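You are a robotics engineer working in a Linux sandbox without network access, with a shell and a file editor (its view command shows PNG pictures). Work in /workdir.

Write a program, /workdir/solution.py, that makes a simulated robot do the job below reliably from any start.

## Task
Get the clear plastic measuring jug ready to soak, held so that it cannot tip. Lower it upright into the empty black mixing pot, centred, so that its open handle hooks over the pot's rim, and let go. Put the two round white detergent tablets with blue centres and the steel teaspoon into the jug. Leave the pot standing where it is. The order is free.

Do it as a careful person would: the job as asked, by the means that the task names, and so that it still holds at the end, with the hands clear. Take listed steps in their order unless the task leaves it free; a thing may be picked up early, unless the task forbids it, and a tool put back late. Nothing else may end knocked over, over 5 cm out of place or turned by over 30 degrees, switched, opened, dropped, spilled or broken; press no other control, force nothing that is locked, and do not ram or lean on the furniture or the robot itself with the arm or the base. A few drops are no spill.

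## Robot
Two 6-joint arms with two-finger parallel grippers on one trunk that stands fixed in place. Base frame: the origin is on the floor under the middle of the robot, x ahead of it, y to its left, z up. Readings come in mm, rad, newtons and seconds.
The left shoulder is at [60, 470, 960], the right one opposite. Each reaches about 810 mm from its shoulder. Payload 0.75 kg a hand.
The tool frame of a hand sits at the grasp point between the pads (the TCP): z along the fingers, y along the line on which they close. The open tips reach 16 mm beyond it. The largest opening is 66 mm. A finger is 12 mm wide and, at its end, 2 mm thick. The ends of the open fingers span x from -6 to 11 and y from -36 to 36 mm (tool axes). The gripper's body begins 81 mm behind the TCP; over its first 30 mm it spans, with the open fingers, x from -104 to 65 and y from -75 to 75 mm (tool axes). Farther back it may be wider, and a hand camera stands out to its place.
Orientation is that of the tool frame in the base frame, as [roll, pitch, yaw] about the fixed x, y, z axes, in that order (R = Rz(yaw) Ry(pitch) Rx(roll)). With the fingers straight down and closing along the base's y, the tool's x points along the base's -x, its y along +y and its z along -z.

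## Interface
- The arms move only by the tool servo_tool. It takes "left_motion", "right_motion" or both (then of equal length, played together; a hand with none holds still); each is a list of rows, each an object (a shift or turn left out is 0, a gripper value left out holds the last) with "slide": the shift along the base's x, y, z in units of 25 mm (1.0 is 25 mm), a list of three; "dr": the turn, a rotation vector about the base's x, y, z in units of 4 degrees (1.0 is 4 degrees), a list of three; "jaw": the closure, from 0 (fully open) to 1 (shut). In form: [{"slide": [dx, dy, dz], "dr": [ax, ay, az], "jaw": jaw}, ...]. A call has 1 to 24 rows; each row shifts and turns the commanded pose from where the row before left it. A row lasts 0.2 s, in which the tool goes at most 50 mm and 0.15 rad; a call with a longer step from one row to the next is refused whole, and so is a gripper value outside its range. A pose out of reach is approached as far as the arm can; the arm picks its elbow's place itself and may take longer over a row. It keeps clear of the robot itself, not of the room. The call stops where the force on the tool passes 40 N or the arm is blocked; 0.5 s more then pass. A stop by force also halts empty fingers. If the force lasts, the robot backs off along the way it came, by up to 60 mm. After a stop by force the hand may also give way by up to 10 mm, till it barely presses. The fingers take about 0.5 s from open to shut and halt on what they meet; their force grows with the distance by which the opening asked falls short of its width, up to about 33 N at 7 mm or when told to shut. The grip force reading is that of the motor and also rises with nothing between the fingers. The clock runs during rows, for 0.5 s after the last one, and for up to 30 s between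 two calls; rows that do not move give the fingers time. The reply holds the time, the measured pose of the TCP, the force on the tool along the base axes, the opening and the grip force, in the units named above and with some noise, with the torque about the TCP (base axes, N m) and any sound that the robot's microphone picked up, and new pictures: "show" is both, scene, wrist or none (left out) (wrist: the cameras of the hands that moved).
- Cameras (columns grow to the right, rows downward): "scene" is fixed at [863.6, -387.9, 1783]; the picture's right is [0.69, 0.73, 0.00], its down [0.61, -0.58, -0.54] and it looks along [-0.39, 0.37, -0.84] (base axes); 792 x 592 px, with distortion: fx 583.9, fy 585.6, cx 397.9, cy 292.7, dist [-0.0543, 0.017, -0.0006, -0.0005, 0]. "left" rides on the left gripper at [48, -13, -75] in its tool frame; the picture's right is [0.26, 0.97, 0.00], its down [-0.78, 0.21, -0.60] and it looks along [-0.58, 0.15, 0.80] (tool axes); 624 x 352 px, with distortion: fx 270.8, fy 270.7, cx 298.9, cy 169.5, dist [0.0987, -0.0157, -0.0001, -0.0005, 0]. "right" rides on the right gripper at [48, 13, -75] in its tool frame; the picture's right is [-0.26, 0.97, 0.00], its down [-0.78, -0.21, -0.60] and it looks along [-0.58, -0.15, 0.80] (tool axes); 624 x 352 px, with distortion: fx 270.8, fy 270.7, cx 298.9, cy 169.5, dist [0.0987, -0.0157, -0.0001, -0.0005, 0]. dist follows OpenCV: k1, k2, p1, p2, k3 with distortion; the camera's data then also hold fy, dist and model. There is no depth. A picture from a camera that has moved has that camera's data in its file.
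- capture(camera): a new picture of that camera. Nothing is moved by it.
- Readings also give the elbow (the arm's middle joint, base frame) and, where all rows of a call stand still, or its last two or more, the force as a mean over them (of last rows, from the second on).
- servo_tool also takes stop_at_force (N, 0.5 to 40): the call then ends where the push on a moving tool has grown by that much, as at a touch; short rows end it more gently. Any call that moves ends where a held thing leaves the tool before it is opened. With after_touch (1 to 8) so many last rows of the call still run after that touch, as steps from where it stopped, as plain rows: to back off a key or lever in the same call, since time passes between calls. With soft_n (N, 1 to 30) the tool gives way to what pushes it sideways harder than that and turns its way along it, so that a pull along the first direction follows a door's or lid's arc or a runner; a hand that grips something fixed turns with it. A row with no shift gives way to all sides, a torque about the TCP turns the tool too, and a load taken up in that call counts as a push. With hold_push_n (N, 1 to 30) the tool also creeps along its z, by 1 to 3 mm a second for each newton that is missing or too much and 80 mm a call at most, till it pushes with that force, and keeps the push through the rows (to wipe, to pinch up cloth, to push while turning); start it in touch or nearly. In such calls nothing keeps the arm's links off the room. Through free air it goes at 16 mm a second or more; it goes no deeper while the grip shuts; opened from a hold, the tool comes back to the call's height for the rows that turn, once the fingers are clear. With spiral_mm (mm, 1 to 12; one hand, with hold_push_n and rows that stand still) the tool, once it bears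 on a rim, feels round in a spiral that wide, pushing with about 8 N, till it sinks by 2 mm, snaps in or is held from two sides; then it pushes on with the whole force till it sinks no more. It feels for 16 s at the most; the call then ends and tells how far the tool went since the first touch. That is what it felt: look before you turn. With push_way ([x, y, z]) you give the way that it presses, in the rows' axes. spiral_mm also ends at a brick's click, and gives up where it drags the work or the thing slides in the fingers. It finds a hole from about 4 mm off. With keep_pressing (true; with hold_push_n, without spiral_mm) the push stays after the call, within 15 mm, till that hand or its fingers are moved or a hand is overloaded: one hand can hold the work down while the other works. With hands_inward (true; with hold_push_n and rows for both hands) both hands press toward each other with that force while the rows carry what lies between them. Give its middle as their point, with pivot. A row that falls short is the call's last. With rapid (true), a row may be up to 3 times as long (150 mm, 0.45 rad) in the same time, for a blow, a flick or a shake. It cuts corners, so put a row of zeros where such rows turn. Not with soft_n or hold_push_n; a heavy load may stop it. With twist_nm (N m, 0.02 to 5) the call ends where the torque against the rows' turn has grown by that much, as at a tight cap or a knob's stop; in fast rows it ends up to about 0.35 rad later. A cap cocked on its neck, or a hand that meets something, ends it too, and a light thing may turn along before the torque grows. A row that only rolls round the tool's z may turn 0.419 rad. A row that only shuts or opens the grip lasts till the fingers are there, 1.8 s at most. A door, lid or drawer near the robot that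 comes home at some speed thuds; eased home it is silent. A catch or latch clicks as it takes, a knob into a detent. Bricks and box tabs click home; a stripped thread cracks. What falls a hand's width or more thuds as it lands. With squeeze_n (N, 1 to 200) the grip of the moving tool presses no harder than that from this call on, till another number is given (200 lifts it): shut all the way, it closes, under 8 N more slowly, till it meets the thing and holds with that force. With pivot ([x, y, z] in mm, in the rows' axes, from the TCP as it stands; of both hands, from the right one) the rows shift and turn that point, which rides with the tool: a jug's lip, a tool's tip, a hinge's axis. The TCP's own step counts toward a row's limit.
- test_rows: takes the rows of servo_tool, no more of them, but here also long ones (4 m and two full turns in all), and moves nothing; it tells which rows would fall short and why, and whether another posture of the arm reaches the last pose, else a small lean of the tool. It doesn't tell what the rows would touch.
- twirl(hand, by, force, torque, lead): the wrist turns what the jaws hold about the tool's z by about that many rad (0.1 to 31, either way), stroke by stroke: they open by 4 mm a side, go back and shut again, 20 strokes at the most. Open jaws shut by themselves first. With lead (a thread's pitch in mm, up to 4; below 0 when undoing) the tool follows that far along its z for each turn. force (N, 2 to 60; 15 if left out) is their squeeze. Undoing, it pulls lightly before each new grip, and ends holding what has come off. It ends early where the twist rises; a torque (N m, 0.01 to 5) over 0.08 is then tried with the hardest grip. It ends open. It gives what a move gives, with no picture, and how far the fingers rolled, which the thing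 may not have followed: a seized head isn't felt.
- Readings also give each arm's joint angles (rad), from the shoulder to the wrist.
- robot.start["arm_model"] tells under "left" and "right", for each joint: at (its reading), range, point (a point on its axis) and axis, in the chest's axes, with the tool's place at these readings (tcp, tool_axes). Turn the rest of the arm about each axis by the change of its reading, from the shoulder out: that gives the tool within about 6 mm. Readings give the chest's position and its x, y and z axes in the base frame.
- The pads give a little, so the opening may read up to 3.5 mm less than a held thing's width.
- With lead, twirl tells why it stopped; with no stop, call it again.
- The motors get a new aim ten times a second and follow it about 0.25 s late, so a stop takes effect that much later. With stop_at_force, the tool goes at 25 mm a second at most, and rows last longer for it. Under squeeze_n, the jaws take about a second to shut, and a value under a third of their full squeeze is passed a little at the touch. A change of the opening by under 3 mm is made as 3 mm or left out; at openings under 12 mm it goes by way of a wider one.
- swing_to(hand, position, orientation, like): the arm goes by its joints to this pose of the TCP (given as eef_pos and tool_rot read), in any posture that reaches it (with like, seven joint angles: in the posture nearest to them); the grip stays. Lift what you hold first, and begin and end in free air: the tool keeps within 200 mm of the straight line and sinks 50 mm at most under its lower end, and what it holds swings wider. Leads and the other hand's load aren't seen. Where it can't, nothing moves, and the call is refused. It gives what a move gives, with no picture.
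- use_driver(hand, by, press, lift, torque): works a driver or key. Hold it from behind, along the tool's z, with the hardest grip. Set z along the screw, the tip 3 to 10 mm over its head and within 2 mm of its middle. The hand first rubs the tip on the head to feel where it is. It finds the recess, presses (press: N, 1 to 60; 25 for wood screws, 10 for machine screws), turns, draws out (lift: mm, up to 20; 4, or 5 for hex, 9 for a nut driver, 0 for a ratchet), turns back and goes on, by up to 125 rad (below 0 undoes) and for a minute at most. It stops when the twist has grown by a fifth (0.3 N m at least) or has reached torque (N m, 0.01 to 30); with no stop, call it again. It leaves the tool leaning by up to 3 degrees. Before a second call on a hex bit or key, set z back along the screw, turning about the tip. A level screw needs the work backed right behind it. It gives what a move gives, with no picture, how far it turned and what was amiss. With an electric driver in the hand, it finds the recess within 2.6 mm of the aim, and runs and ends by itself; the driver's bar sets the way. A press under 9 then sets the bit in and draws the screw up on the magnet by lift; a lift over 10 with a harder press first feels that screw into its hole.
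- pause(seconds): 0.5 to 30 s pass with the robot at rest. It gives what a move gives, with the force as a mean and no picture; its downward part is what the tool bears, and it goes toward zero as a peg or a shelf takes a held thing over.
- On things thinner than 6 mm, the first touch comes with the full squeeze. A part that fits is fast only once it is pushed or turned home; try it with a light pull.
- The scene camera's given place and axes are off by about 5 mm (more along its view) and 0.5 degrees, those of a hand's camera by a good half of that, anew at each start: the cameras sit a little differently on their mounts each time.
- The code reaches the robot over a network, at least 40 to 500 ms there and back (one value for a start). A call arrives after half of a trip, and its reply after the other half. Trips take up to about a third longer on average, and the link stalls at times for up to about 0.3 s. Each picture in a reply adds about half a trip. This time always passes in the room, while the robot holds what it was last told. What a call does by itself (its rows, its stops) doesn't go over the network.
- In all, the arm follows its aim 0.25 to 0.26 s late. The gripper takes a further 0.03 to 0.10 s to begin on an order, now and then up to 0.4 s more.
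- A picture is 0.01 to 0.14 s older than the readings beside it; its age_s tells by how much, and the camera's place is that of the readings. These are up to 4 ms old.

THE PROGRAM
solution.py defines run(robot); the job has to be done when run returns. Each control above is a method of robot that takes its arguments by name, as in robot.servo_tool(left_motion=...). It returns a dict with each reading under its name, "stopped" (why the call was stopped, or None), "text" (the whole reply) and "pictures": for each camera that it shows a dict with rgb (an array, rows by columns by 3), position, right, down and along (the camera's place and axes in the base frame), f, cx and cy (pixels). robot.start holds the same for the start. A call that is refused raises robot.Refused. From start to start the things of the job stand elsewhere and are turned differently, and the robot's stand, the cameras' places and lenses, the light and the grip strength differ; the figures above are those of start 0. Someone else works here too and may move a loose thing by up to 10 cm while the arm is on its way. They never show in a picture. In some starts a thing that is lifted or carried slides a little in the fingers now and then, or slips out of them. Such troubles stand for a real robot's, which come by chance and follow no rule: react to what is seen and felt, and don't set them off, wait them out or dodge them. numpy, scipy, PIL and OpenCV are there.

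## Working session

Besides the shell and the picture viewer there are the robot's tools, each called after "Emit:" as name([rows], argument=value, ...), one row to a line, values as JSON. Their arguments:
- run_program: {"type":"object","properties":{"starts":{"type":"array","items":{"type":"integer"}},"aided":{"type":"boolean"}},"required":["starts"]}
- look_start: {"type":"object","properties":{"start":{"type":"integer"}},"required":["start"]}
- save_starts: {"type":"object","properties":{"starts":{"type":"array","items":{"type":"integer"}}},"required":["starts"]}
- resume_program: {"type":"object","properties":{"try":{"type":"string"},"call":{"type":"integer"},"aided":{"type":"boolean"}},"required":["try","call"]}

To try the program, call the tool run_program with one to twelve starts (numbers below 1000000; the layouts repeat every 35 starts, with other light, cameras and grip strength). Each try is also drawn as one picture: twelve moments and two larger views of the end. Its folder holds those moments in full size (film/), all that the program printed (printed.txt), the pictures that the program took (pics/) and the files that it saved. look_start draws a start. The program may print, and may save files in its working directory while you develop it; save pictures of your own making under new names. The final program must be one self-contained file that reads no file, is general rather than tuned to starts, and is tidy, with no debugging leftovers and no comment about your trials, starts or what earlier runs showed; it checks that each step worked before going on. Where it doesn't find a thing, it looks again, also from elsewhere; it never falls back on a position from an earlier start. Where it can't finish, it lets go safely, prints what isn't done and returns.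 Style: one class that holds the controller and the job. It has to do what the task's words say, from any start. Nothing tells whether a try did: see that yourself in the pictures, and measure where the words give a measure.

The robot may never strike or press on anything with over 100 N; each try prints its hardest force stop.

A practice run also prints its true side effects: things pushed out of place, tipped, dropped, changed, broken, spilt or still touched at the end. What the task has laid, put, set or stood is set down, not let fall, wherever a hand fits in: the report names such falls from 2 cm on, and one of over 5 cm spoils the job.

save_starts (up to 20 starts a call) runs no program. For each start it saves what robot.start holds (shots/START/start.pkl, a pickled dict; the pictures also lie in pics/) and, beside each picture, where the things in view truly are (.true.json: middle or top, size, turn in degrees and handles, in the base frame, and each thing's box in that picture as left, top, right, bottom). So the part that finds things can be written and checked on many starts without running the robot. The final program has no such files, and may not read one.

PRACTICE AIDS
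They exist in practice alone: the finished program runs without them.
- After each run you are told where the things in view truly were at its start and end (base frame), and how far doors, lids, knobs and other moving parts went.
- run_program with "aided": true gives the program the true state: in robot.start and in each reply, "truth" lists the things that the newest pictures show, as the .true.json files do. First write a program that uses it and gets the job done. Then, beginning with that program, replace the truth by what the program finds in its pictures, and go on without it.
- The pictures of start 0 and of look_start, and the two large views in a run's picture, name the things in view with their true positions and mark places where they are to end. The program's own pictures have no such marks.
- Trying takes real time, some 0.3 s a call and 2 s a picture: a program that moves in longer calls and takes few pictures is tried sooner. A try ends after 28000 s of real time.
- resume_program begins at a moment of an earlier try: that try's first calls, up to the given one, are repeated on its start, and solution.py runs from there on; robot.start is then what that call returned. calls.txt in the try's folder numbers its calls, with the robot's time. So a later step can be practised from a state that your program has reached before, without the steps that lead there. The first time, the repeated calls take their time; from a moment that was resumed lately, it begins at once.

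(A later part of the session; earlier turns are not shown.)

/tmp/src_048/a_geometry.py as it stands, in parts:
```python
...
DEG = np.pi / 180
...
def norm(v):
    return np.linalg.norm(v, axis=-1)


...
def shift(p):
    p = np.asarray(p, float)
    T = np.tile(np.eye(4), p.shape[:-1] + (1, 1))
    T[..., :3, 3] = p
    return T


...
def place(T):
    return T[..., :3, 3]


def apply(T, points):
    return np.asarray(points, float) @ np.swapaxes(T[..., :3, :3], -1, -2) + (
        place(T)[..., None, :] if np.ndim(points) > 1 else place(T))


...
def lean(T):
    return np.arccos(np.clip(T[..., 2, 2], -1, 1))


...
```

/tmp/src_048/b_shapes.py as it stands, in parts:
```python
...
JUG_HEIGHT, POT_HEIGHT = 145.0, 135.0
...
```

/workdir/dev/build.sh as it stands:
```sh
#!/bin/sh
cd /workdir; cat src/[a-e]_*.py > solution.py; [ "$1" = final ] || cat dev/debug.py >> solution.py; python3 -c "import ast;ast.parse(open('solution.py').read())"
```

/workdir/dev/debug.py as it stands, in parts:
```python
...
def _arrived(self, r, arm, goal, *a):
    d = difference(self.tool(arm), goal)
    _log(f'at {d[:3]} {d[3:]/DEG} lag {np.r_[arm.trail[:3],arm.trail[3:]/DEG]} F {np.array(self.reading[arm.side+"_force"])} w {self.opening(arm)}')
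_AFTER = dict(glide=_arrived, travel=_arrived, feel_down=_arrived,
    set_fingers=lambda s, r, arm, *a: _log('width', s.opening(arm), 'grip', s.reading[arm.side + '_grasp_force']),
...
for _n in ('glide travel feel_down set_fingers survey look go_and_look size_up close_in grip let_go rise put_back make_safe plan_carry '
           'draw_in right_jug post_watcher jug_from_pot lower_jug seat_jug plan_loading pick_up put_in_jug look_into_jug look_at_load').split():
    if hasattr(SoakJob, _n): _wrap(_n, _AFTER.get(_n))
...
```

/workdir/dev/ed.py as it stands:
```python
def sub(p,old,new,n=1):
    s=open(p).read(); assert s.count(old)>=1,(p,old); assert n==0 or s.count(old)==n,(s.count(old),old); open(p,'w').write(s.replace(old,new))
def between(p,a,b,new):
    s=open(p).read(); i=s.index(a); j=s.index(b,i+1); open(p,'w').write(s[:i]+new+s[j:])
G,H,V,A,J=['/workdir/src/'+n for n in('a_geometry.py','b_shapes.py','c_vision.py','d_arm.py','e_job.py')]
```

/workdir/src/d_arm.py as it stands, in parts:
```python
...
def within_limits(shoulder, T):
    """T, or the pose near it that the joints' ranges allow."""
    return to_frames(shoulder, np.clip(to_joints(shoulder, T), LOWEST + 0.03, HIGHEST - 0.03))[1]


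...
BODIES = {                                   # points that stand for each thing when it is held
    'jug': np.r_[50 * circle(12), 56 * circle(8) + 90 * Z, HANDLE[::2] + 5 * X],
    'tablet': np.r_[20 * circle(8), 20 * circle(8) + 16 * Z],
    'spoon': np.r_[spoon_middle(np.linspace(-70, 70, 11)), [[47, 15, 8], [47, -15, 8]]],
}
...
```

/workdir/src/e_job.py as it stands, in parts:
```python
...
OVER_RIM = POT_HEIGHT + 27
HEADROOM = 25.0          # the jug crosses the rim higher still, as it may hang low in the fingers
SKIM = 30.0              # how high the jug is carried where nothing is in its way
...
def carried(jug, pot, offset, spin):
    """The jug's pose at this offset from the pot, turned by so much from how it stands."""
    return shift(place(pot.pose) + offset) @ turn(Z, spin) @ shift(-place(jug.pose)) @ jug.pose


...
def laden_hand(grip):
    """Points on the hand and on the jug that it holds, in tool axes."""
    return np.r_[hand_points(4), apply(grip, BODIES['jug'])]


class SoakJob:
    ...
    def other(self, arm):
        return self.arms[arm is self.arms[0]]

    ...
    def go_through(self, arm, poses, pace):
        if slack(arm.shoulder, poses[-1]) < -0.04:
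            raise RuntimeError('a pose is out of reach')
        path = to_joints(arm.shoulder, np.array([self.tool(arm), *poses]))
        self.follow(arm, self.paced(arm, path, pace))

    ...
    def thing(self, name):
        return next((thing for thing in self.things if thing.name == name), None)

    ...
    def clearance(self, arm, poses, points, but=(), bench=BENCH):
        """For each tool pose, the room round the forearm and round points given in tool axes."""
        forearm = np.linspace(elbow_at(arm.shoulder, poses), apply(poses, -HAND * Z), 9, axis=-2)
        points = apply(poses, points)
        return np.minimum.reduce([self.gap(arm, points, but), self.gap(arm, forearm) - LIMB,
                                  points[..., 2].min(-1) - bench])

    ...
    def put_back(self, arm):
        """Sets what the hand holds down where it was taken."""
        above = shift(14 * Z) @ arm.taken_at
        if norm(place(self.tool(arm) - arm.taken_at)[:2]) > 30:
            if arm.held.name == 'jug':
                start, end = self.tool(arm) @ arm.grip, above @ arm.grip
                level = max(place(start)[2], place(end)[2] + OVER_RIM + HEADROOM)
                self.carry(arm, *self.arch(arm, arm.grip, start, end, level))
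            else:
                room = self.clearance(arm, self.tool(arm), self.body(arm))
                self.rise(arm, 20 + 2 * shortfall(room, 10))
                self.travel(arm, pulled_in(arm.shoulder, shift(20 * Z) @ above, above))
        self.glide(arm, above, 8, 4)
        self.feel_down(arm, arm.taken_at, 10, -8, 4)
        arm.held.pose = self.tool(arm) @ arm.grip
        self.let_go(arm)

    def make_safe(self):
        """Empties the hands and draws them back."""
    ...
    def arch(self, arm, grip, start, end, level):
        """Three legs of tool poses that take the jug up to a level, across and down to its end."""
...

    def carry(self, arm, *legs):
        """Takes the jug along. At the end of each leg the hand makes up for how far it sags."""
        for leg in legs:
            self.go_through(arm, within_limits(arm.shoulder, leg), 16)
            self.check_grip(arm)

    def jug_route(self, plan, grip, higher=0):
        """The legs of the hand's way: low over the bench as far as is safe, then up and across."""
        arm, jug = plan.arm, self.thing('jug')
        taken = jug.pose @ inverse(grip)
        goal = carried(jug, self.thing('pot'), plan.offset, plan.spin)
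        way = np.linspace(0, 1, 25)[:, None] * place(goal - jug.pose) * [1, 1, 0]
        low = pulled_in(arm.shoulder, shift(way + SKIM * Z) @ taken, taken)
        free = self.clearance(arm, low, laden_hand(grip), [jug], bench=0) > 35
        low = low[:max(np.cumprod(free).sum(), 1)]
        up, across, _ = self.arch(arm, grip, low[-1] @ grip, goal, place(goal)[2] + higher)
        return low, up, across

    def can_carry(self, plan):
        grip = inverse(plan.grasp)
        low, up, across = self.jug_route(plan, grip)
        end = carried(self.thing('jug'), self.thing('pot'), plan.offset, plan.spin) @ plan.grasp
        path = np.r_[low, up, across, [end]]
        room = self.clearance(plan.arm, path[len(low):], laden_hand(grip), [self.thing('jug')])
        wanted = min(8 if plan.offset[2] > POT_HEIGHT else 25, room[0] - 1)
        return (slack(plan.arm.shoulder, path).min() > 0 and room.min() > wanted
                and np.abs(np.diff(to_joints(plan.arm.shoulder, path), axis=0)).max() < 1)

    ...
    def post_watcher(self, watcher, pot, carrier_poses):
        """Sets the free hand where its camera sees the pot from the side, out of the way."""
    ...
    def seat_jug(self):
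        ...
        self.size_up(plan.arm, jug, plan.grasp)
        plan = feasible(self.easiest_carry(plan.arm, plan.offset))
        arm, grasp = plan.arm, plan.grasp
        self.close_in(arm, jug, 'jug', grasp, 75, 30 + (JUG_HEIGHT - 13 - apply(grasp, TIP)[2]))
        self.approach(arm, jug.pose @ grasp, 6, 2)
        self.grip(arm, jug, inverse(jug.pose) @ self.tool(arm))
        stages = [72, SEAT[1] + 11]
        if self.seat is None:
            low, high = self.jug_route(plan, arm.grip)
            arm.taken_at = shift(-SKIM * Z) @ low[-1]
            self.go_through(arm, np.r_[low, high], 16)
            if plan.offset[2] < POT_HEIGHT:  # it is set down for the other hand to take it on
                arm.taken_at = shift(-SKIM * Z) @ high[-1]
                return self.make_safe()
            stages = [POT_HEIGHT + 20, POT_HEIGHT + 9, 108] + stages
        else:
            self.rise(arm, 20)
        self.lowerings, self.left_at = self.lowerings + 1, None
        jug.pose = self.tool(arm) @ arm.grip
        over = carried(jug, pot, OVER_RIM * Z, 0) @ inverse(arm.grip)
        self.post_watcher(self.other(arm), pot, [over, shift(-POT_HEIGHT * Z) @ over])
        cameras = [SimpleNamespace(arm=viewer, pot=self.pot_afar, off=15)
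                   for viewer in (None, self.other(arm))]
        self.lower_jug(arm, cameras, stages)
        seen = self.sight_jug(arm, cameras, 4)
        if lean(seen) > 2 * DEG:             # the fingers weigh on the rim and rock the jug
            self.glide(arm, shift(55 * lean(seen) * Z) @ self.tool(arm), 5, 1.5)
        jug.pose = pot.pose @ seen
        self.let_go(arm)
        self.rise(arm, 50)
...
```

```bash
cd /workdir && python3 - <<'E'
import sys; sys.path.insert(0,'dev')
from ed import *
sub(J,'''        up, across, _ = self.arch(arm, grip, low[-1] @ grip, goal, place(goal)[2] + higher)
        return low, up, across
''','''        return low, *self.arch(arm, grip, low[-1] @ grip, goal, place(goal)[2] + higher)
''')
sub(J,'''        low, up, across = self.jug_route(plan, grip)
        end = carried(self.thing('jug'), self.thing('pot'), plan.offset, plan.spin) @ plan.grasp
        path = np.r_[low, up, across, [end]]
        room = self.clearance(plan.arm, path[len(low):], laden_hand(grip), [self.thing('jug')])
''','''        legs = self.jug_route(plan, grip)
        path, high = np.concatenate(legs), np.concatenate(legs[1:])
        room = self.clearance(plan.arm, high, laden_hand(grip), [self.thing('jug')])
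''')
sub(J,'''                level = max(place(start)[2], place(end)[2] + OVER_RIM + HEADROOM)
''','''                level = max(place(start)[2], place(end)[2] + OVER_RIM + HEADROOM / 2)
''')
sub(J,'''            low, high = self.jug_route(plan, arm.grip)
            arm.taken_at = shift(-SKIM * Z) @ low[-1]
            self.go_through(arm, np.r_[low, high], 16)
            if plan.offset[2] < POT_HEIGHT:  # it is set down for the other hand to take it on
                arm.taken_at = shift(-SKIM * Z) @ high[-1]
                return self.make_safe()
            stages''','''            to_pot = plan.offset[2] > POT_HEIGHT
            low, up, across, down = self.jug_route(plan, arm.grip, HEADROOM * to_pot)
            self.carry(arm, low[:1])
            arm.taken_at = shift(-SKIM * Z) @ low[-1]
            self.carry(arm, low, up, across)
            if not to_pot:                   # it is set down for the other hand to take it on
                arm.taken_at = shift(-SKIM * Z) @ down[-1]
                return self.make_safe()
            stages''')
sub(J,'''        self.post_watcher(self.other(arm), pot, [over, shift(-POT_HEIGHT * Z) @ over])
''','''        self.post_watcher(self.other(arm), pot, shift(np.outer([HEADROOM, -POT_HEIGHT], Z)) @ over)
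''')
E
sed -i "s/'draw_in right_jug /'carry draw_in right_jug /" dev/debug.py
python3 - <<'E'
s=open('/workdir/dev/debug.py').read()
if 'carry=' not in s:
    s=s.replace("_AFTER = dict(","_AFTER = dict(carry=lambda s, r, arm, *legs: _arrived(s, r, arm, legs[-1][-1]), ")
open('/workdir/dev/debug.py','w').write(s)
E
sh dev/build.sh; awk 'length>100' src/*.py; tail -25 dev/fake.py | cut -c1-220; python3 --version; nproc
```

```text
    def look_at_load(s,arm): return None
    def jug_from_pot(s,c,e,off): return e
    def feel_down(s,arm,goal,h,l,f): s.glide(arm,shift((-10 if h<0 else 0)*Z)@goal,5,2)
    def size_up(s,arm,thing,g): s.target=thing; super().size_up(arm,thing,g)
    def grip(s,arm,thing,g):
        super().grip(arm,thing,g); s.out+=f"| {thing.name[:3]} {arm.side[0]} t{tilt(g):.0f}"+(f" c{np.degrees(np.arcsin(abs(g[2,1]))):.0f}" if thing.name=='spoon' else '')+' '
    def draw_in(s,th):
        s.press=None; r=super().draw_in(th)
        if r: th.pose=shift(s.dragged)@th.pose; s.out+=f'| drag {th.name[:3]} {s.press} '
        return r
    def plan_drag(s,arms,th,drag):
        r=super().plan_drag(arms,th,drag); s.dragged=drag
        if r[1]: s.press=f'{r[1].side[0]} t{tilt(r[2]):.0f} c{r[0]:.0f}'
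        return r
    def put_in_jug(s,arm): s.phase='in'; super().put_in_jug(arm); s.phase=''
    def let_go(s,arm):
        if arm.held and arm.held.name!='jug' and s.phase: arm.held.gone=1; s.out+=f"low{apply(s.tool(arm)@arm.grip,BODIES[arm.held.name])[:,2].min()-place(s.thing('jug').pose)[2]:.0f} "
        super().let_go(arm)
if __name__=='__main__':
  import builtins
  for i in range(int(sys.argv[1]),int(sys.argv[2])):
    t0=time.time(); j=Fake(i,int(sys.argv[3]) if len(sys.argv)>3 else None); msgs=[]
    print=lambda *a: msgs.append(' '.join(map(str,a)))
    j.run(); lim={'bend':62,'things':12,'slack':-1,'body-bench':12,'carcass':30}
    builtins.print(f'{i:2d}',j.out,*[f'!{k} {v:.0f} {w}' for k,(v,w) in j.worst.items() if v<lim[k]],*{m for m in msgs if 'Done' not in m},'' if j.box else 'nobox',flush=True)
Python 3.13.15
2
```

```bash
cd /workdir && python3 - <<'E'
s=open('dev/fake.py').read()
if 'def carry' not in s:
    s=s.replace("    def put_in_jug(s,arm)","""    def carry(s,arm,*legs):
        super().carry(arm,*legs)
        if len(legs)==3:
            P=within_limits(arm.shoulder,legs[2])@arm.grip; pot=place(s.thing('pot').pose)
            s.out+=f"X low{apply(P,BODIES['jug'])[...,2].min()-pot[2]-135:.0f} lean{lean(P).max()/DEG:.0f} off{norm((place(P[-1])-pot)[:2]):.0f} "
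    def put_in_jug(s,arm)""")
open('dev/fake.py','w').write(s)
E
(timeout 570 python3 dev/fake.py 0 18 > /tmp/f1.txt 2>&1 &  timeout 570 python3 dev/fake.py 18 35 > /tmp/f2.txt 2>&1; wait); cat /tmp/f1.txt /tmp/f2.txt | sed 's/| tab[^|]*//g' | cut -c1-190
```

```text
 0 | jug l t39 X low52 lean0 off0 | spo r t40 c3 low68  !things 9 go_through/glide/jug 
 1 | jug l t48 X low52 lean0 off1 | spo r t40 c21 low50  !body-bench 11 go_through/glide/spoon 
 2 | jug l t39 X low52 lean0 off0 | spo r t35 c0 low69  !things 9 go_through/glide/jug 
 3 | jug l t39 X low52 lean0 off0 | spo r t46 c24 low68  !things 9 go_through/glide/jug 
 4 | jug l t39 X low52 lean0 off0 | spo r t41 c12 low75  !things 9 go_through/glide/jug 
 5 | jug r t57 X low52 lean0 off0 | spo r t45 c39 low56  !bend 56 go_through/carry/jug 
 6 | jug l t39 X low52 lean0 off0 | spo r t38 c15 low72  !things 9 go_through/glide/jug 
 7 | jug l t57 X low52 lean0 off0 | spo r t40 c3 low68  
 8 | jug l t57 X low52 lean0 off0 | spo r t47 c45 low71  !body-bench 11 go_through/glide/spoon 
 9 | jug l t45 X low52 lean0 off0 | spo r t35 c0 low62  
10 | jug l t57 X low52 lean0 off6 | spo r t42 c15 low75  
11 | jug r t54 X low52 lean0 off0 | spo r t39 c18 low50  !things 10 go_through/glide/jug !bend 58 go_through/carry/jug 
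12 | jug l t36 X low52 lean0 off0 | spo r t40 c21 low146  !things 9 go_through/glide/jug !bend 51 travel/put_in_jug/spoon !body-bench 10 go_through/glide/tablet 
13 | jug l t57 X low52 lean0 off0 | spo r t35 c0 low47  
14 | jug l t39 X low52 lean0 off0 | spo r t38 c15 low61  !things 9 go_through/glide/jug 
15 | jug l t54 X low52 lean0 off0 | spo r t40 c0 low73  
16 | jug l t39 X low52 lean0 off0 | spo r t39 c27 low72  !things 9 go_through/glide/jug 
17 | jug l t39 X low52 lean0 off1 | spo r t37 c12 low59  !things 9 go_through/glide/jug 
18 | jug l t57 X low52 lean0 off14 | spo r t37 c12 low52  
19 | jug l t57 X low52 lean0 off0 | spo r t36 c21 low63  
20 | jug l t42 X low52 lean0 off1 | spo r t40 c0 low68  
21 | jug l t39 X low52 lean0 off0 | spo r t46 c36 low69  !things 9 go_through/glide/jug 
22 | jug l t57 X low52 lean0 off13 | spo r t44 c21 low67  !things 9 go_through/glide/tablet !bend 47 travel/put_in_jug/tablet 
23 | jug l t57 X low52 lean0 off3 | spo r t35 c0 low56  
24 | jug l t54 X low52 lean0 off0 | spo r t38 c15 low58  
25 | jug l t45 X low52 lean0 off0 | spo r t35 c3 low66  
26 | jug l t48 X low52 lean0 off1 | spo r t26 c9 low65  
27 | jug l t57 X low52 lean0 off4 | spo r t40 c0 low56  
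28 | jug l t57 X low52 lean0 off5 | spo r t36 c9 low72  
29 | jug l t36 X low52 lean0 off0 | spo r t43 c33 low63  !things 9 go_through/glide/jug 
30 | jug l t39 X low52 lean0 off0 | spo r t46 c42 low78  !things 9 go_through/glide/jug 
31 | jug l t54 X low52 lean0 off0 | spo r t30 c3 low67  
32 | jug r t54 X low52 lean0 off0 | spo r t35 c3 low59  !bend 59 go_through/carry/jug 
33 | jug l t57 X low52 lean0 off15 | spo r t35 c3 low68  
34 | jug l t39 X low52 lean0 off0 | spo r t39 c18 low61  !things 9 go_through/glide/jug 
```

Emit:
run_program(starts=[315,302,128,309,187,307,110,322,323,324,325,326])

```text
start 315: the program ran to its end; ended at 261 s after 142 calls; force stops 0; side effects: none; picture: runs/049_start315/film.png
truly, at the start (base frame, mm): measuring jug middle [549.0, 142.0, 932.0], turned -129.0 degrees; mixing pot middle [358.0, 16.0, 927.0], turned 127.0 degrees; detergent tablet middle [643.0, -92.0, 868.0], turned 45.0 degrees; detergent tablet middle [519.0, -119.0, 868.0], turned -168.0 degrees; teaspoon middle [635.0, -246.0, 867.0], turned 149.0 degrees
truly, at the end (base frame, mm): measuring jug middle [347.0, 2.0, 962.0], turned -139.0 degrees; mixing pot middle [361.0, 15.0, 927.0], turned 127.0 degrees; detergent tablet middle [380.0, 16.0, 902.0], turned 62.0 degrees; detergent tablet middle [341.0, -3.0, 902.0], turned -138.0 degrees; teaspoon middle [359.0, 13.0, 944.0], turned 107.0 degrees
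truly, parts that move: front right carcass screw slides from -1 (shut) to 23 (open) mm: 0 at the start, 0 to 0 on the way, 0 at the end; back right carcass screw slides from -1 (shut) to 23 (open) mm: 0 at the start, 0 to 0 on the way, 0 at the end; vice jaw slides from -2 (shut) to 55 (open) mm: -2 at the start, -2 to -2 on the way, -2 at the end; vice handle turns from 0 (shut) to 4900 (open) degrees: 0 at the start, 0 to 0 on the way, 0 at the end; sealant gun rod slides from -1 (shut) to 70 (open) mm: -0 at the start, -0 to -0 on the way, -0 at the end
Done: the jug stands in the pot, with both tablets and the teaspoon in it.

start 302: the program ran to its end; ended at 333 s after 177 calls; force stops 0; side effects: none; picture: runs/049_start302/film.png
truly, at the start (base frame, mm): measuring jug middle [518.0, 151.0, 932.0], turned -157.0 degrees; mixing pot middle [458.0, -64.0, 927.0], turned -130.0 degrees; detergent tablet middle [643.0, -163.0, 868.0], turned 45.0 degrees; detergent tablet middle [593.0, -114.0, 868.0], turned 36.0 degrees; teaspoon middle [727.0, -272.0, 867.0], turned -31.0 degrees
truly, at the end (base frame, mm): measuring jug middle [453.0, -86.0, 963.0], turned -124.0 degrees; mixing pot middle [461.0, -69.0, 927.0], turned -134.0 degrees; detergent tablet middle [449.0, -98.0, 914.0], turned -31.0 degrees; teaspoon middle [460.0, -61.0, 944.0], turned -139.0 degrees
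truly, parts that move: front right carcass screw slides from -1 (shut) to 23 (open) mm: 0 at the start, 0 to 0 on the way, 0 at the end; back right carcass screw slides from -1 (shut) to 23 (open) mm: 0 at the start, 0 to 0 on the way, 0 at the end; vice jaw slides from -2 (shut) to 55 (open) mm: -2 at the start, -2 to -2 on the way, -2 at the end; sealant gun rod slides from -1 (shut) to 70 (open) mm: -0 at the start, -0 to -0 on the way, -0 at the end; vice handle turns from 0 (shut) to 4900 (open) degrees: 0 at the start, 0 to 0 on the way, 0 at the end; sealant gun trigger slides from 0 (shut) to 20 (open) mm: -0 at the start, -0 to -0 on the way, -0 at the end
Done: the jug stands in the pot, with both tablets and the teaspoon in it.

start 128: the program ran to its end; ended at 334 s after 183 calls; force stops 0; side effects: none; picture: runs/049_start128/film.png
truly, at the start (base frame, mm): measuring jug middle [539.0, 141.0, 932.0], turned -68.0 degrees; mixing pot middle [440.0, -45.0, 927.0], turned -111.0 degrees; detergent tablet middle [643.0, -92.0, 868.0], turned 45.0 degrees; detergent tablet middle [585.0, -211.0, 868.0], turned 114.0 degrees; teaspoon middle [655.0, -240.0, 867.0], turned 53.0 degrees
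truly, at the end (base frame, mm): measuring jug middle [442.0, -63.0, 963.0], turned -97.0 degrees; mixing pot middle [443.0, -45.0, 927.0], turned -111.0 degrees; detergent tablet middle [423.0, -62.0, 902.0], turned -165.0 degrees; detergent tablet middle [448.0, -22.0, 903.0], turned 95.0 degrees; teaspoon middle [439.0, -60.0, 945.0], turned 2.0 degrees
truly, parts that move: front right carcass screw slides from -1 (shut) to 23 (open) mm: 0 at the start, 0 to 0 on the way, 0 at the end; back right carcass screw slides from -1 (shut) to 23 (open) mm: 0 at the start, 0 to 0 on the way, 0 at the end; vice jaw slides from -2 (shut) to 55 (open) mm: -2 at the start, -2 to -2 on the way, -2 at the end; vice handle turns from 0 (shut) to 4900 (open) degrees: 0 at the start, 0 to 0 on the way, 0 at the end; sealant gun rod slides from -1 (shut) to 70 (open) mm: -0 at the start, -0 to -0 on the way, -0 at the end
Trouble: stopped in row 6 (right hand): the held thing left the tool; the commanded pose is now the measured one
Trouble: the tablet is not where it was
Done: the jug stands in the pot, with both tablets and the teaspoon in it.

start 309: the program ran to its end; ended at 317 s after 154 calls; force stops 0; side effects: none; picture: runs/049_start309/film.png
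truly, at the start (base frame, mm): measuring jug middle [498.0, 124.0, 932.0], turned 125.0 degrees; mixing pot middle [361.0, 16.0, 927.0], turned -127.0 degrees; detergent tablet middle [643.0, -92.0, 868.0], turned 45.0 degrees; detergent tablet middle [423.0, -112.0, 868.0], turned -169.0 degrees; teaspoon middle [713.0, -256.0, 867.0], turned -91.0 degrees
truly, at the end (base frame, mm): measuring jug middle [350.0, 29.0, 952.0], turned 130.0 degrees; mixing pot middle [362.0, 16.0, 927.0], turned -127.0 degrees; detergent tablet middle [359.0, 53.0, 903.0], turned -4.0 degrees; detergent tablet middle [369.0, -1.0, 892.0], turned -139.0 degrees; teaspoon middle [359.0, 24.0, 934.0], turned 33.0 degrees
truly, parts that move: front right carcass screw slides from -1 (shut) to 23 (open) mm: 0 at the start, 0 to 0 on the way, 0 at the end; back right carcass screw slides from -1 (shut) to 23 (open) mm: 0 at the start, 0 to 0 on the way, 0 at the end; vice jaw slides from -2 (shut) to 55 (open) mm: -2 at the start, -2 to -2 on the way, -2 at the end; sealant gun rod slides from -1 (shut) to 70 (open) mm: -0 at the start, -0 to -0 on the way, -0 at the end; vice handle turns from 0 (shut) to 4900 (open) degrees: 0 at the start, 0 to 0 on the way, 0 at the end
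Done: the jug stands in the pot, with both tablets and the teaspoon in it.

start 187: the program ran to its end; ended at 284 s after 161 calls; force stops 0; side effects: none; picture: runs/049_start187/film.png
truly, at the start (base frame, mm): measuring jug middle [592.0, 264.0, 932.0], turned -35.0 degrees; mixing pot middle [380.0, 223.0, 927.0], turned -139.0 degrees; detergent tablet middle [643.0, 120.0, 868.0], turned 45.0 degrees; detergent tablet middle [444.0, 102.0, 868.0], turned -82.0 degrees; teaspoon middle [587.0, -1.0, 867.0], turned -176.0 degrees
truly, at the end (base frame, mm): measuring jug middle [398.0, 226.0, 952.0], turned 15.0 degrees; mixing pot middle [380.0, 222.0, 927.0], turned -139.0 degrees; detergent tablet middle [396.0, 246.0, 902.0], turned -96.0 degrees; detergent tablet middle [361.0, 204.0, 892.0], turned 166.0 degrees; teaspoon middle [383.0, 215.0, 934.0], turned -154.0 degrees
truly, parts that move: front right carcass screw slides from -1 (shut) to 23 (open) mm: 0 at the start, 0 to 0 on the way, 0 at the end; back right carcass screw slides from -1 (shut) to 23 (open) mm: 0 at the start, 0 to 0 on the way, 0 at the end; vice jaw slides from -2 (shut) to 55 (open) mm: -2 at the start, -2 to -2 on the way, -2 at the end; vice handle turns from 0 (shut) to 4900 (open) degrees: 0 at the start, 0 to 0 on the way, 0 at the end; sealant gun rod slides from -1 (shut) to 70 (open) mm: -0 at the start, -0 to -0 on the way, -0 at the end
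Done: the jug stands in the pot, with both tablets and the teaspoon in it.

start 307: the program ran to its end; ended at 303 s after 167 calls; force stops 0; side effects: none; picture: runs/049_start307/film.png
truly, at the start (base frame, mm): measuring jug middle [589.0, 48.0, 932.0], turned -142.0 degrees; mixing pot middle [377.0, -86.0, 927.0], turned 51.0 degrees; detergent tablet middle [643.0, -163.0, 868.0], turned 45.0 degrees; detergent tablet middle [540.0, -109.0, 868.0], turned -68.0 degrees; teaspoon middle [593.0, -274.0, 867.0], turned 139.0 degrees
truly, at the end (base frame, mm): measuring jug middle [361.0, -91.0, 963.0], turned -167.0 degrees; mixing pot middle [379.0, -86.0, 927.0], turned 50.0 degrees; detergent tablet middle [364.0, -69.0, 902.0], turned -128.0 degrees; detergent tablet middle [372.0, -114.0, 903.0], turned 137.0 degrees; teaspoon middle [375.0, -85.0, 958.0], turned 81.0 degrees
truly, parts that move: front right carcass screw slides from -1 (shut) to 23 (open) mm: 0 at the start, 0 to 0 on the way, 0 at the end; vice jaw slides from -2 (shut) to 55 (open) mm: -2 at the start, -2 to -2 on the way, -2 at the end; sealant gun rod slides from -1 (shut) to 70 (open) mm: -0 at the start, -0 to -0 on the way, -0 at the end; back right carcass screw slides from -1 (shut) to 23 (open) mm: 0 at the start, 0 to 0 on the way, 0 at the end; vice handle turns from 0 (shut) to 4900 (open) degrees: 0 at the start, 0 to 0 on the way, 0 at the end
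Trouble: stopped in row 6 (right hand): the held thing left the tool; the commanded pose is now the measured one
Done: the jug stands in the pot, with both tablets and the teaspoon in it.

start 110: the program ran to its end; ended at 920 s after 384 calls; force stops 0; side effects: none; picture: runs/049_start110/film.png
truly, at the start (base frame, mm): measuring jug middle [524.0, 85.0, 932.0], turned 51.0 degrees; mixing pot middle [416.0, -116.0, 927.0], turned 48.0 degrees; detergent tablet middle [643.0, -163.0, 868.0], turned 45.0 degrees; detergent tablet middle [514.0, -238.0, 868.0], turned 103.0 degrees; teaspoon middle [731.0, -242.0, 867.0], turned -91.0 degrees
truly, at the end (base frame, mm): measuring jug middle [416.0, -96.0, 962.0], turned 84.0 degrees; mixing pot middle [416.0, -114.0, 927.0], turned 49.0 degrees; detergent tablet middle [410.0, -100.0, 902.0], turned -117.0 degrees; detergent tablet middle [440.0, -103.0, 912.0], turned -151.0 degrees; teaspoon middle [417.0, -117.0, 945.0], turned 3.0 degrees
truly, parts that move: front right carcass screw slides from -1 (shut) to 23 (open) mm: 0 at the start, 0 to 0 on the way, 0 at the end; back right carcass screw slides from -1 (shut) to 23 (open) mm: 0 at the start, 0 to 0 on the way, 0 at the end; vice jaw slides from -2 (shut) to 55 (open) mm: -2 at the start, -2 to -2 on the way, -2 at the end; vice handle turns from 0 (shut) to 4900 (open) degrees: 0 at the start, 0 to 0 on the way, 0 at the end; sealant gun rod slides from -1 (shut) to 70 (open) mm: -0 at the start, -0 to -0 on the way, -0 at the end; sealant gun trigger slides from 0 (shut) to 20 (open) mm: -0 at the start, -0 to -0 on the way, -0 at the end
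Trouble: a pose is out of reach
Trouble: a pose is out of reach
Trouble: a pose is out of reach
Trouble: a pose is out of reach
Trouble: a pose is out of reach
Trouble: a pose is out of reach
Done: the jug stands in the pot, with both tablets and the teaspoon in it.

start 322: the program ran to its end; ended at 321 s after 164 calls; force stops 0; side effects: none; picture: runs/049_start322/film.png
truly, at the start (base frame, mm): measuring jug middle [501.0, 196.0, 932.0], turned 71.0 degrees; mixing pot middle [417.0, -42.0, 927.0], turned -127.0 degrees; detergent tablet middle [643.0, -92.0, 868.0], turned 45.0 degrees; detergent tablet middle [531.0, -153.0, 868.0], turned 127.0 degrees; teaspoon middle [713.0, -238.0, 867.0], turned -148.0 degrees
truly, at the end (base frame, mm): measuring jug middle [433.0, -35.0, 952.0], turned 51.0 degrees; mixing pot middle [420.0, -46.0, 927.0], turned -127.0 degrees; detergent tablet middle [422.0, -24.0, 890.0], turned -20.0 degrees; detergent tablet middle [432.0, -71.0, 894.0], turned 124.0 degrees; teaspoon middle [428.0, -50.0, 935.0], turned 45.0 degrees
truly, parts that move: front right carcass screw slides from -1 (shut) to 23 (open) mm: 0 at the start, 0 to 0 on the way, 0 at the end; back right carcass screw slides from -1 (shut) to 23 (open) mm: 0 at the start, 0 to 0 on the way, 0 at the end; vice jaw slides from -2 (shut) to 55 (open) mm: -2 at the start, -2 to -2 on the way, -2 at the end; vice handle turns from 0 (shut) to 4900 (open) degrees: 0 at the start, 0 to 0 on the way, 0 at the end; sealant gun rod slides from -1 (shut) to 70 (open) mm: -0 at the start, -0 to -0 on the way, -0 at the end
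Trouble: the spoon is not where it was
Done: the jug stands in the pot, with both tablets and the teaspoon in it.

start 323: the program ran to its end; ended at 292 s after 160 calls; force stops 0; side effects: none; picture: runs/049_start323/film.png
truly, at the start (base frame, mm): measuring jug middle [508.0, 188.0, 932.0], turned 94.0 degrees; mixing pot middle [408.0, -42.0, 927.0], turned -127.0 degrees; detergent tablet middle [643.0, -92.0, 868.0], turned 45.0 degrees; detergent tablet middle [547.0, -233.0, 868.0], turned 0.0 degrees; teaspoon middle [719.0, -205.0, 867.0], turned 117.0 degrees
truly, at the end (base frame, mm): measuring jug middle [420.0, -28.0, 952.0], turned 52.0 degrees; mixing pot middle [409.0, -41.0, 927.0], turned -128.0 degrees; teaspoon middle [409.0, -39.0, 934.0], turned 113.0 degrees
truly, parts that move: front right carcass screw slides from -1 (shut) to 23 (open) mm: 0 at the start, 0 to 0 on the way, 0 at the end; vice jaw slides from -2 (shut) to 55 (open) mm: -2 at the start, -2 to -2 on the way, -2 at the end; vice handle turns from 0 (shut) to 4900 (open) degrees: 0 at the start, 0 to 0 on the way, 0 at the end; back right carcass screw slides from -1 (shut) to 23 (open) mm: 0 at the start, 0 to 0 on the way, 0 at the end; sealant gun rod slides from -1 (shut) to 70 (open) mm: -0 at the start, -0 to -0 on the way, -0 at the end
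Trouble: the jug is not where it was
Done: the jug stands in the pot, with both tablets and the teaspoon in it.

start 324: the program ran to its end; ended at 313 s after 149 calls; force stops 0; side effects: none; picture: runs/049_start324/film.png
truly, at the start (base frame, mm): measuring jug middle [570.0, 145.0, 932.0], turned 179.0 degrees; mixing pot middle [393.0, -16.0, 927.0], turned -21.0 degrees; detergent tablet middle [643.0, -92.0, 868.0], turned 45.0 degrees; detergent tablet middle [540.0, -75.0, 868.0], turned -156.0 degrees; teaspoon middle [578.0, -216.0, 867.0], turned -125.0 degrees
truly, at the end (base frame, mm): measuring jug middle [378.0, -19.0, 961.0], turned 176.0 degrees; mixing pot middle [396.0, -19.0, 927.0], turned -21.0 degrees; detergent tablet middle [395.0, -41.0, 902.0], turned 135.0 degrees; detergent tablet middle [380.0, 0.0, 900.0], turned -93.0 degrees; teaspoon middle [392.0, -14.0, 944.0], turned 35.0 degrees
truly, parts that move: front right carcass screw slides from -1 (shut) to 23 (open) mm: 0 at the start, 0 to 0 on the way, 0 at the end; back right carcass screw slides from -1 (shut) to 23 (open) mm: 0 at the start, 0 to 0 on the way, 0 at the end; front left carcass screw slides from -1 (shut) to 23 (open) mm: 0 at the start, 0 to 0 on the way, 0 at the end; vice jaw slides from -2 (shut) to 55 (open) mm: -2 at the start, -2 to -2 on the way, -2 at the end; sealant gun rod slides from -1 (shut) to 70 (open) mm: -0 at the start, -0 to -0 on the way, -0 at the end; vice handle turns from 0 (shut) to 4900 (open) degrees: 0 at the start, 0 to 0 on the way, 0 at the end
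Done: the jug stands in the pot, with both tablets and the teaspoon in it.

start 325: the program ran to its end; ended at 296 s after 154 calls; force stops 0; side effects: none; picture: runs/049_start325/film.png
truly, at the start (base frame, mm): measuring jug middle [535.0, 218.0, 932.0], turned 90.0 degrees; mixing pot middle [478.0, -17.0, 927.0], turned 52.0 degrees; detergent tablet middle [643.0, -92.0, 868.0], turned 45.0 degrees; detergent tablet middle [551.0, -238.0, 868.0], turned 114.0 degrees; teaspoon middle [697.0, -220.0, 867.0], turned 162.0 degrees
truly, at the end (base frame, mm): measuring jug middle [495.0, -4.0, 962.0], turned 42.0 degrees; mixing pot middle [482.0, -16.0, 927.0], turned 51.0 degrees; detergent tablet middle [463.0, -22.0, 902.0], turned 18.0 degrees; teaspoon middle [488.0, -13.0, 945.0], turned 69.0 degrees
truly, parts that move: front right carcass screw slides from -1 (shut) to 23 (open) mm: 0 at the start, 0 to 0 on the way, 0 at the end; back right carcass screw slides from -1 (shut) to 23 (open) mm: 0 at the start, 0 to 0 on the way, 0 at the end; vice jaw slides from -2 (shut) to 55 (open) mm: -2 at the start, -2 to -2 on the way, -2 at the end; vice handle turns from 0 (shut) to 4900 (open) degrees: 0 at the start, 0 to 0 on the way, 0 at the end; sealant gun rod slides from -1 (shut) to 70 (open) mm: -0 at the start, -0 to -0 on the way, -0 at the end
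Done: the jug stands in the pot, with both tablets and the teaspoon in it.

start 326: the program ran to its end; ended at 250 s after 157 calls; force stops 0; side effects: none; picture: runs/049_start326/film.png
truly, at the start (base frame, mm): measuring jug middle [492.0, 92.0, 932.0], turned -156.0 degrees; mixing pot middle [424.0, -128.0, 927.0], turned 132.0 degrees; detergent tablet middle [643.0, -163.0, 868.0], turned 45.0 degrees; detergent tablet middle [489.0, -235.0, 868.0], turned 117.0 degrees; teaspoon middle [698.0, -238.0, 867.0], turned 71.0 degrees
truly, at the end (base frame, mm): measuring jug middle [413.0, -124.0, 951.0], turned -175.0 degrees; mixing pot middle [430.0, -123.0, 927.0], turned 132.0 degrees; detergent tablet middle [455.0, -126.0, 893.0], turned 126.0 degrees; teaspoon middle [446.0, -136.0, 935.0], turned -154.0 degrees
truly, parts that move: front right carcass screw slides from -1 (shut) to 23 (open) mm: 0 at the start, 0 to 0 on the way, 0 at the end; back right carcass screw slides from -1 (shut) to 23 (open) mm: 0 at the start, 0 to 0 on the way, 0 at the end; vice jaw slides from -2 (shut) to 55 (open) mm: -2 at the start, -2 to -2 on the way, -2 at the end; vice handle turns from 0 (shut) to 4900 (open) degrees: 0 at the start, 0 to 0 on the way, 0 at the end; sealant gun rod slides from -1 (shut) to 70 (open) mm: -0 at the start, -0 to -0 on the way, -0 at the end
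Done: the jug stands in the pot, with both tablets and the teaspoon in it.
```

```bash
cd /workdir; python3 dev/sum.py 049 | cut -c1-260; for r in runs/049_*; do echo -n "$r "; grep -A12 "> lower_jug" $r/log.txt | grep -m2 "jug_from_pot\|=> jug" | sed 's/.*\[/[/' | tr '\n' ' '; echo; done; n=$(grep -n "> grip" runs/049_start110/log.txt | head -1 | cut -d: -f1); sed -n "$((n-2)),$((n+30))p" runs/049_start110/log.txt | grep -v "look\|set_fing" | cut -c1-190
```

```text
110 w9.1; c25 [seat_jug] a pose is out of reach; w8.0; c60 held h188 t8.8; c60 [seat_jug] a pose is out of reach; w7.6; c95 held h198 t5.6; c99 free h151 t1.7; c99 [seat_jug] a pose is out of reach; w8.4; c138 held h194 t4.1; c141 free h155 t3.0; c146 [seat_ju
128 w7.8; c52 held h32 t0.9; c56 free h32 t1.1; c73 [tablet] (right hand): the held thing left the tool; c152 [tablet] the tablet is not where it was 
187 w5.3; c53 held h22 t1.8; c57 free h22 t2.4 
302 w7.3; c71 held h33 t2.3; c79 free h34 t3.8 
307 w6.6; c51 held h34 t1.0; c55 free h34 t1.0; c124 [spoon] (right hand): the held thing left the tool 
309 w4.2; c56 held h23 t0.4; c60 free h23 t0.1 
315 w3.8; c51 held h33 t1.9; c55 free h33 t2.0 
322 w8.5; c61 held h22 t2.9; c68 free h21 t4.7; c161 [spoon] the spoon is not where it was 
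323 c9 [seat_jug] the jug is not where it was; w7.0; c62 held h28 t0.9; c66 free h28 t1.1 
324 w6.1; c57 held h31 t3.4; c63 free h31 t3.1 
325 w8.7; c54 held h33 t1.7; c58 free h33 t2.4 
326 w6.8; c54 held h26 t3.3; c60 free h22 t4.8 
runs/049_start110 [-4.7 18.0 187.6 | 1.0 -2.9 -19.5] 15 [-0.1 15.3 191.1 | -0.1 -4.3 -17.8] 
runs/049_start128 [-7.2 7.3 185.1 | 3.4 3.2 -89.1] 15 [-31.5 -5.8 163.2 | -3.4 3.0 -84.2] 
runs/049_start187 [0.8 -0.9 193.9 | -0.3 0.3 11.6] 15 [18.9 13.3 200.1 | 1.6 -4.7 15.3] 
runs/049_start302 [-9.3 8.2 191.4 | 3.6 -2.0 -117.8] 15 [-5.6 0.6 202.6 | 5.7 -3.6 -119.7] 
runs/049_start307 [2.2 -0.5 187.4 | -0.4 6.0 -173.0] 15 [16.2 -32.5 185.6 | 9.8 8.9 -164.6] 
runs/049_start309 [0.4 0.3 180.1 | 2.8 0.7 126.9] 15 [19.5 0.2 184.8 | -0.4 4.5 134.2] 
runs/049_start315 [0.9 2.1 193.6 | -1.7 0.7 -140.3] 15 [4.1 -2.9 191.3 | 3.8 -0.1 -140.9] 
runs/049_start322 [2.1 -1.6 185.2 | -1.8 -2.7 39.5] 15 [8.6 -3.9 182.9 | -3.9 -4.1 42.9] 
runs/049_start323 [1.7 2.2 188.6 | -2.4 -5.4 39.2] 15 [-2.4 -12.2 188.1 | -1.3 -0.8 44.2] 
runs/049_start324 [2.2 -0.6 189.6 | -0.9 1.9 169.5] 15 [32.4 -7.8 182.4 | -0.5 11.0 173.8] 
runs/049_start325 [-0.4 5.7 183.7 | -0.5 -0.1 43.2] 15 [7.0 5.4 183.1 | -2.5 -2.2 42.3] 
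runs/049_start326 [0.4 -0.7 202.8 | 0.2 1.9 -164.7] 15 [2.9 1.1 203.6 | -0.7 2.2 -169.1] 
  32.8 c11    > glide left [483.1 112.6 1006.3 | 173.6 -59.4 41.6] 6 2
  35.3 c12      at [-0.1 -0.  -0.7] [0.3 0.  0.2] lag [ 1.8  0.6  2.6 -0.1 -1.1 -0.1] F [ 0.9 -4.1  4.8] w 39.9
  35.3 c12    > grip left jug [15.4 54.6 138.4 | 173.5 -57.0 -6.4]
  36.9 c13        width 9.1 grip 33.1
  36.9 c13    > carry left 
  38.6 c14      at [  0.    0.3 -10.5] [0.9 0.6 0.2] lag [ 1.8  0.4 10.  -0.7 -1.5 -0.2] F [ 0.5 -0.9 -9.6] w 7.2
  38.6 c14    > carry left   
  51.0 c18      at [ 0.6  2.8 -0.9] [ 1.1 -0.4 -0.1] lag [ 0.3  2.4  8.5 -1.3 -1.4 -0.1] F [ -4.4   9.8 -12.4] w 7.2
  51.0 c18    > post_watcher right pot 
  52.5 c19        width 66.1 grip 0.0
  52.5 c19      > travel right [445.7 -292.1 1166.5 | -171.8 13.8 -59.2]
  57.5 c20        at [ 1.6  0.  -1.4] [-0.4  1.6  0.1] lag [ 0.5  1.7 -4.7 -0.2 -0.6 -0.2] F [-17.7  -5.6 -13.9] w 66.1
  57.5 c20    > lower_jug left  
  57.5 c20      > jug_from_pot  [-4.7 18.0 187.6 | 1.0 -2.9 -19.5] 15
  57.5 c21        track pot d021 q=0.67 [416.6 -85.0 856.5 | -0.0 -0.0 -0.0] moved [-1.4 -2.6 -2.4] [-0. -0.  0.]
  57.5 c22        track pot d022 q=0.75 [412.8 -121.6 855.6 | -0.7 0.5 -0.0] moved [ -5.2 -39.2  -3.3] [-0.7  0.5 -0. ]
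  57.5 c22        track o138 d021 q=0.59 [-0.1 15.3 191.1 | -0.1 -4.3 -17.8] moved [ 4.6 -2.7  3.6] [-1.6 -1.   1.5]
  57.5 c22        track o138 d021 q=0.59 [-0.0 15.3 191.1 | -0.1 -4.3 -17.8] moved [ 4.7 -2.7  3.6] [-1.6 -1.   1.6]
  57.5 c22        => jug in pot [-0.1 15.3 191.1 | -0.1 -4.3 -17.8]
  57.5 c22      > glide left [450.8 -76.9 1157.2 | 175.0 -55.4 -31.2] 7 2
  63.6 c23        at [-0.7  1.1 -0.3] [ 0.5 -0.1 -0.3] lag [ 0.8  1.7  8.7 -1.7 -1.3  0.1] F [-10.5  18.5 -10.7] w 6.8
  63.6 c23      > jug_from_pot  [3.0 1.1 154.3 | 0.5 0.1 -22.2] 4
  63.6 c24        track pot d024 q=0.67 [416.5 -85.3 855.9 | -0.0 -0.0 -0.0] moved [-0.1 -0.4 -0.6] [-0. -0.  0.]
  63.6 c25        track pot d025 q=0.69 [413.4 -121.8 856.4 | -0.8 0.5 -0.0] moved [ 0.7 -0.2  0.7] [-0.1 -0.   0. ]
  63.6 c25        track o138 d024 q=0.63 [3.3 -1.6 155.5 | -1.1 -0.9 -21.5] moved [ 0.3 -2.7  1.3] [-1.9 -0.3  0.7]
  63.6 c25        track o138 d024 q=0.63 [2.5 -3.1 154.7 | -2.4 -1.0 -22.8] moved [-0.5 -4.2  0.4] [-3.1  0.  -0.7]
  63.6 c25        => jug in pot [3.3 -1.6 155.5 | -1.1 -0.9 -21.5]
```

```bash
cd /workdir && n=$(grep -n "> grip" runs/049_start110/log.txt | head -1 | cut -d: -f1); sed -n "$((n+30)),$((n+62))p" runs/049_start110/log.txt | grep -v "look\|set_fing\|track" | cut -c1-190; grep -n "Trouble\|> grip\|> close_in\|seat \[" runs/049_start110/log.txt | cut -c1-150 | head -40; grep -n "^ *[0-9.]* c[0-9]* *\(pot\|jug\) \[" runs/049_start110/log.txt | head -4;  grep -B1 -A9 "> lower_jug" runs/049_start128/log.txt | cut -c1-170; grep "=> jug" runs/049_start128/log.txt | head -4
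```

```text
  63.6 c25        => jug in pot [3.3 -1.6 155.5 | -1.1 -0.9 -21.5]
  63.6 c25      > glide left [453.8 -82.1 1146.0 | 177.5 -54.1 -37.5] 7 2
  63.6 c25  PRINT Trouble: a pose is out of reach
  63.6 c25  > make_safe
  63.6 c25    > rise right 70
  69.4 c26    > travel right [299.9 -470.1 1160.0 | 180.0 0.0 180.0]
  74.4 c27      at [-1.6 -0.2  1.6] [ 0.5 -1.6 -0.4] lag [ 1.8  2.2 -6.3 -0.3  0.1 -0.1] F [10.8  0.7 10.1] w 66.1
  74.4 c27    > put_back left
  74.4 c27      > carry left   
  87.7 c31        at [-1.6 -0.7 -6.1] [-0.2  0.4  0. ] lag [ 2.7  1.4  8.8 -0.7 -1.8 -0. ] F [ 12.6 -19.2   1.8] w 6.1
  87.7 c31      > glide left [478.7 104.8 1019.6 | 174.1 -59.6 41.3] 8 4
  89.8 c32        at [ 0.4  0.6 -2.3] [ 0.2  0.2 -0.1] lag [ 2.4  0.9 10.4 -0.8 -1.9  0. ] F [ 13.1 -20.7   0.1] w 6.1
  89.8 c32      > feel_down left [478.7 104.8 1005.6 | 174.1 -59.6 41.3] 10 -8 4
  95.5 c37        at [-0.3 -0.2  7.4] [-0.7 -0.5  0.3] lag [ 2.4  0.9 10.4 -0.8 -1.9  0. ] F [0.3 0.  0.7] w 6.1
  95.5 c37      > let_go left
  97.0 c38          width 21.3 grip 0.3
  97.0 c38    > rise left 70
  99.7 c39    > travel left [300.1 469.9 1160.0 | 180.0 0.0 180.0]
 105.5 c40      at [-1.7  2.  13.9] [-0.5 -2.1 -0.2] lag [ 2.5  0.9 -1.  -0.2 -0.1  0.1] F [11.7 -0.8  9.2] w 20.9
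 105.5 c40  > survey {}
 105.5 c41    pot [418.1 -82.6 858.9 | 0.0 0.0 0.0]
 105.5 c41    jug [535.3 106.0 858.1 | 0.0 0.0 57.7]
 105.5 c41    tablet [644.1 -131.9 859.7 | 0.0 0.0 0.0]
 105.5 c41    tablet [516.0 -203.7 859.6 | 0.0 0.0 -0.0]
 105.5 c41    spoon [728.8 -211.7 860.1 | 0.0 0.0 -90.7]
 105.5 c41    seat False
 105.5 c41  > seat_jug
23:  22.7 c6     > close_in left jug jug [15.5 54.5 139.1 | 173.0 -56.8 -6.2] 75 28.87049314517529
36:  35.3 c12    > grip left jug [15.4 54.6 138.4 | 173.5 -57.0 -6.4]
68:  63.6 c25  PRINT Trouble: a pose is out of reach
108: 126.6 c45    > close_in left jug jug [31.6 47.1 139.1 | 173.0 -56.8 -24.2] 75 28.87049314517529
121: 139.1 c51    > grip left jug [31.1 47.4 137.8 | 173.3 -56.7 -24.5]
143: 160.1 c60  PRINT Trouble: a pose is out of reach
183: 220.5 c79    > close_in left jug jug [31.6 47.1 139.1 | 173.0 -56.8 -24.2] 75 28.87049314517529
196: 232.7 c85    > grip left jug [32.4 46.2 137.9 | 173.2 -56.6 -24.3]
228: 261.7 c99  PRINT Trouble: a pose is out of reach
268: 327.7 c122   > close_in left jug jug [40.6 39.5 139.1 | 173.0 -56.8 -36.2] 75 28.870493145175317
281: 339.4 c128   > grip left jug [40.2 39.7 137.5 | 173.3 -56.7 -36.5]
323: 374.5 c146 PRINT Trouble: a pose is out of reach
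363: 437.3 c166   > close_in left jug jug [50.9 25.0 139.1 | 173.0 -56.8 -54.2] 75 28.87049314517529
376: 449.5 c172   > grip left jug [50.6 26.2 139.2 | 173.0 -56.8 -54.4]
398: 470.6 c181 PRINT Trouble: a pose is out of reach
438: 531.8 c200   > close_in left jug jug [47.1 -31.6 139.1 | 173.0 -56.8 -114.2] 75 28.87049314517529
451: 543.6 c206   > grip left jug [47.9 -31.0 137.8 | 173.7 -56.6 -114.8]
473: 563.4 c215 PRINT Trouble: a pose is out of reach
513: 623.0 c234   > close_in left jug jug [47.1 -31.6 139.1 | 173.0 -56.8 -114.2] 75 28.87049314517529
526: 634.5 c240   > grip left jug [47.6 -31.5 138.4 | 172.7 -56.7 -113.6]
633: 732.4 c295   seat [0.2 5.1 32.6 | -0.3 -0.6 83.7]
653: 748.6 c301   > close_in right tablet tablet [1.5 -4.2 21.6 | -180.0 -6.0 110.0] 60 26.0
666: 763.9 c308   > grip right tablet [1.5 -4.2 21.6 | -180.0 -6.0 110.0]
707: 801.7 c324   > close_in right tablet tablet [-2.8 -1.6 21.2 | 180.0 33.0 -150.0] 60 26.0
720: 815.9 c330   > grip right tablet [-2.8 -1.6 21.2 | 180.0 33.0 -150.0]
762: 852.4 c346   > close_in right spoon spoon [12.2 -3.5 15.5 | 138.2 -19.2 -163.6] 60 38.673412946915846
785: 881.9 c367   > grip right spoon [12.2 -3.5 15.5 | 138.2 -19.2 -163.6]
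823: 919.6 c384   seat [0.2 5.1 32.6 | -0.3 -0.6 83.7]
7:   3.8 c2     pot [418.0 -82.4 858.9 | 0.0 0.0 -0.0]
8:   3.8 c2     jug [517.6 100.6 858.5 | 0.0 0.0 49.6]
92: 105.5 c41    pot [418.1 -82.6 858.9 | 0.0 0.0 0.0]
93: 105.5 c41    jug [535.3 106.0 858.1 | 0.0 0.0 57.7]
  36.1 c18        at [-0.1 -0.2  1. ] [0.6 0.7 0. ] lag [ 0.1  0.2 -0.7 -0.4 -0.5 -0. ] F [-8.8 -5.8 -5.9] w 65.9
  36.1 c18    > lower_jug left  
  36.1 c18      > jug_from_pot  [-7.2 7.3 185.1 | 3.4 3.2 -89.1] 15
  36.1 c18        > look 
  36.1 c19        track pot d019 q=0.66 [427.2 -46.4 862.1 | -0.0 0.0 -0.0] moved [0.9 0.4 0.7] [-0.  0.  0.]
  36.1 c19        > look right
  36.1 c20        track pot d020 q=0.69 [451.8 -59.0 850.8 | -2.5 -1.4 0.0] moved [ 25.5 -12.1 -10.6] [-2.5 -1.4  0. ]
  36.1 c20        track o138 d019 q=0.49 [-31.5 -5.8 163.2 | -3.4 3.0 -84.2] moved [-24.3 -13.1 -22. ] [-0.6  6.7  5.2]
  36.1 c20        track o138 d019 q=0.48 [-31.6 -6.2 163.3 | -3.6 2.9 -88.2] moved [-24.4 -13.5 -21.9] [-0.5  6.9  1.2]
  36.1 c20        => jug in pot [-31.5 -5.8 163.2 | -3.4 3.0 -84.2]
  36.1 c20      > glide left [382.3 -53.1 1163.4 | -160.6 -54.9 -105.5] 7 2
  36.1 c20        => jug in pot [-31.5 -5.8 163.2 | -3.4 3.0 -84.2]
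  42.4 c25        => jug in pot [1.7 -4.8 155.8 | -0.4 -0.2 -87.5]
  47.3 c29        => jug in pot [1.0 -1.5 142.6 | 0.0 -0.0 -87.1]
  51.8 c32        => jug in pot [1.0 -3.7 108.6 | -0.1 -0.1 -98.7]
```

Emit:
save_starts(starts=[110])

```text
shots/110: start.pkl, pics/000_scene.true.json, pics/000_right.true.json, pics/000_left.true.json
```

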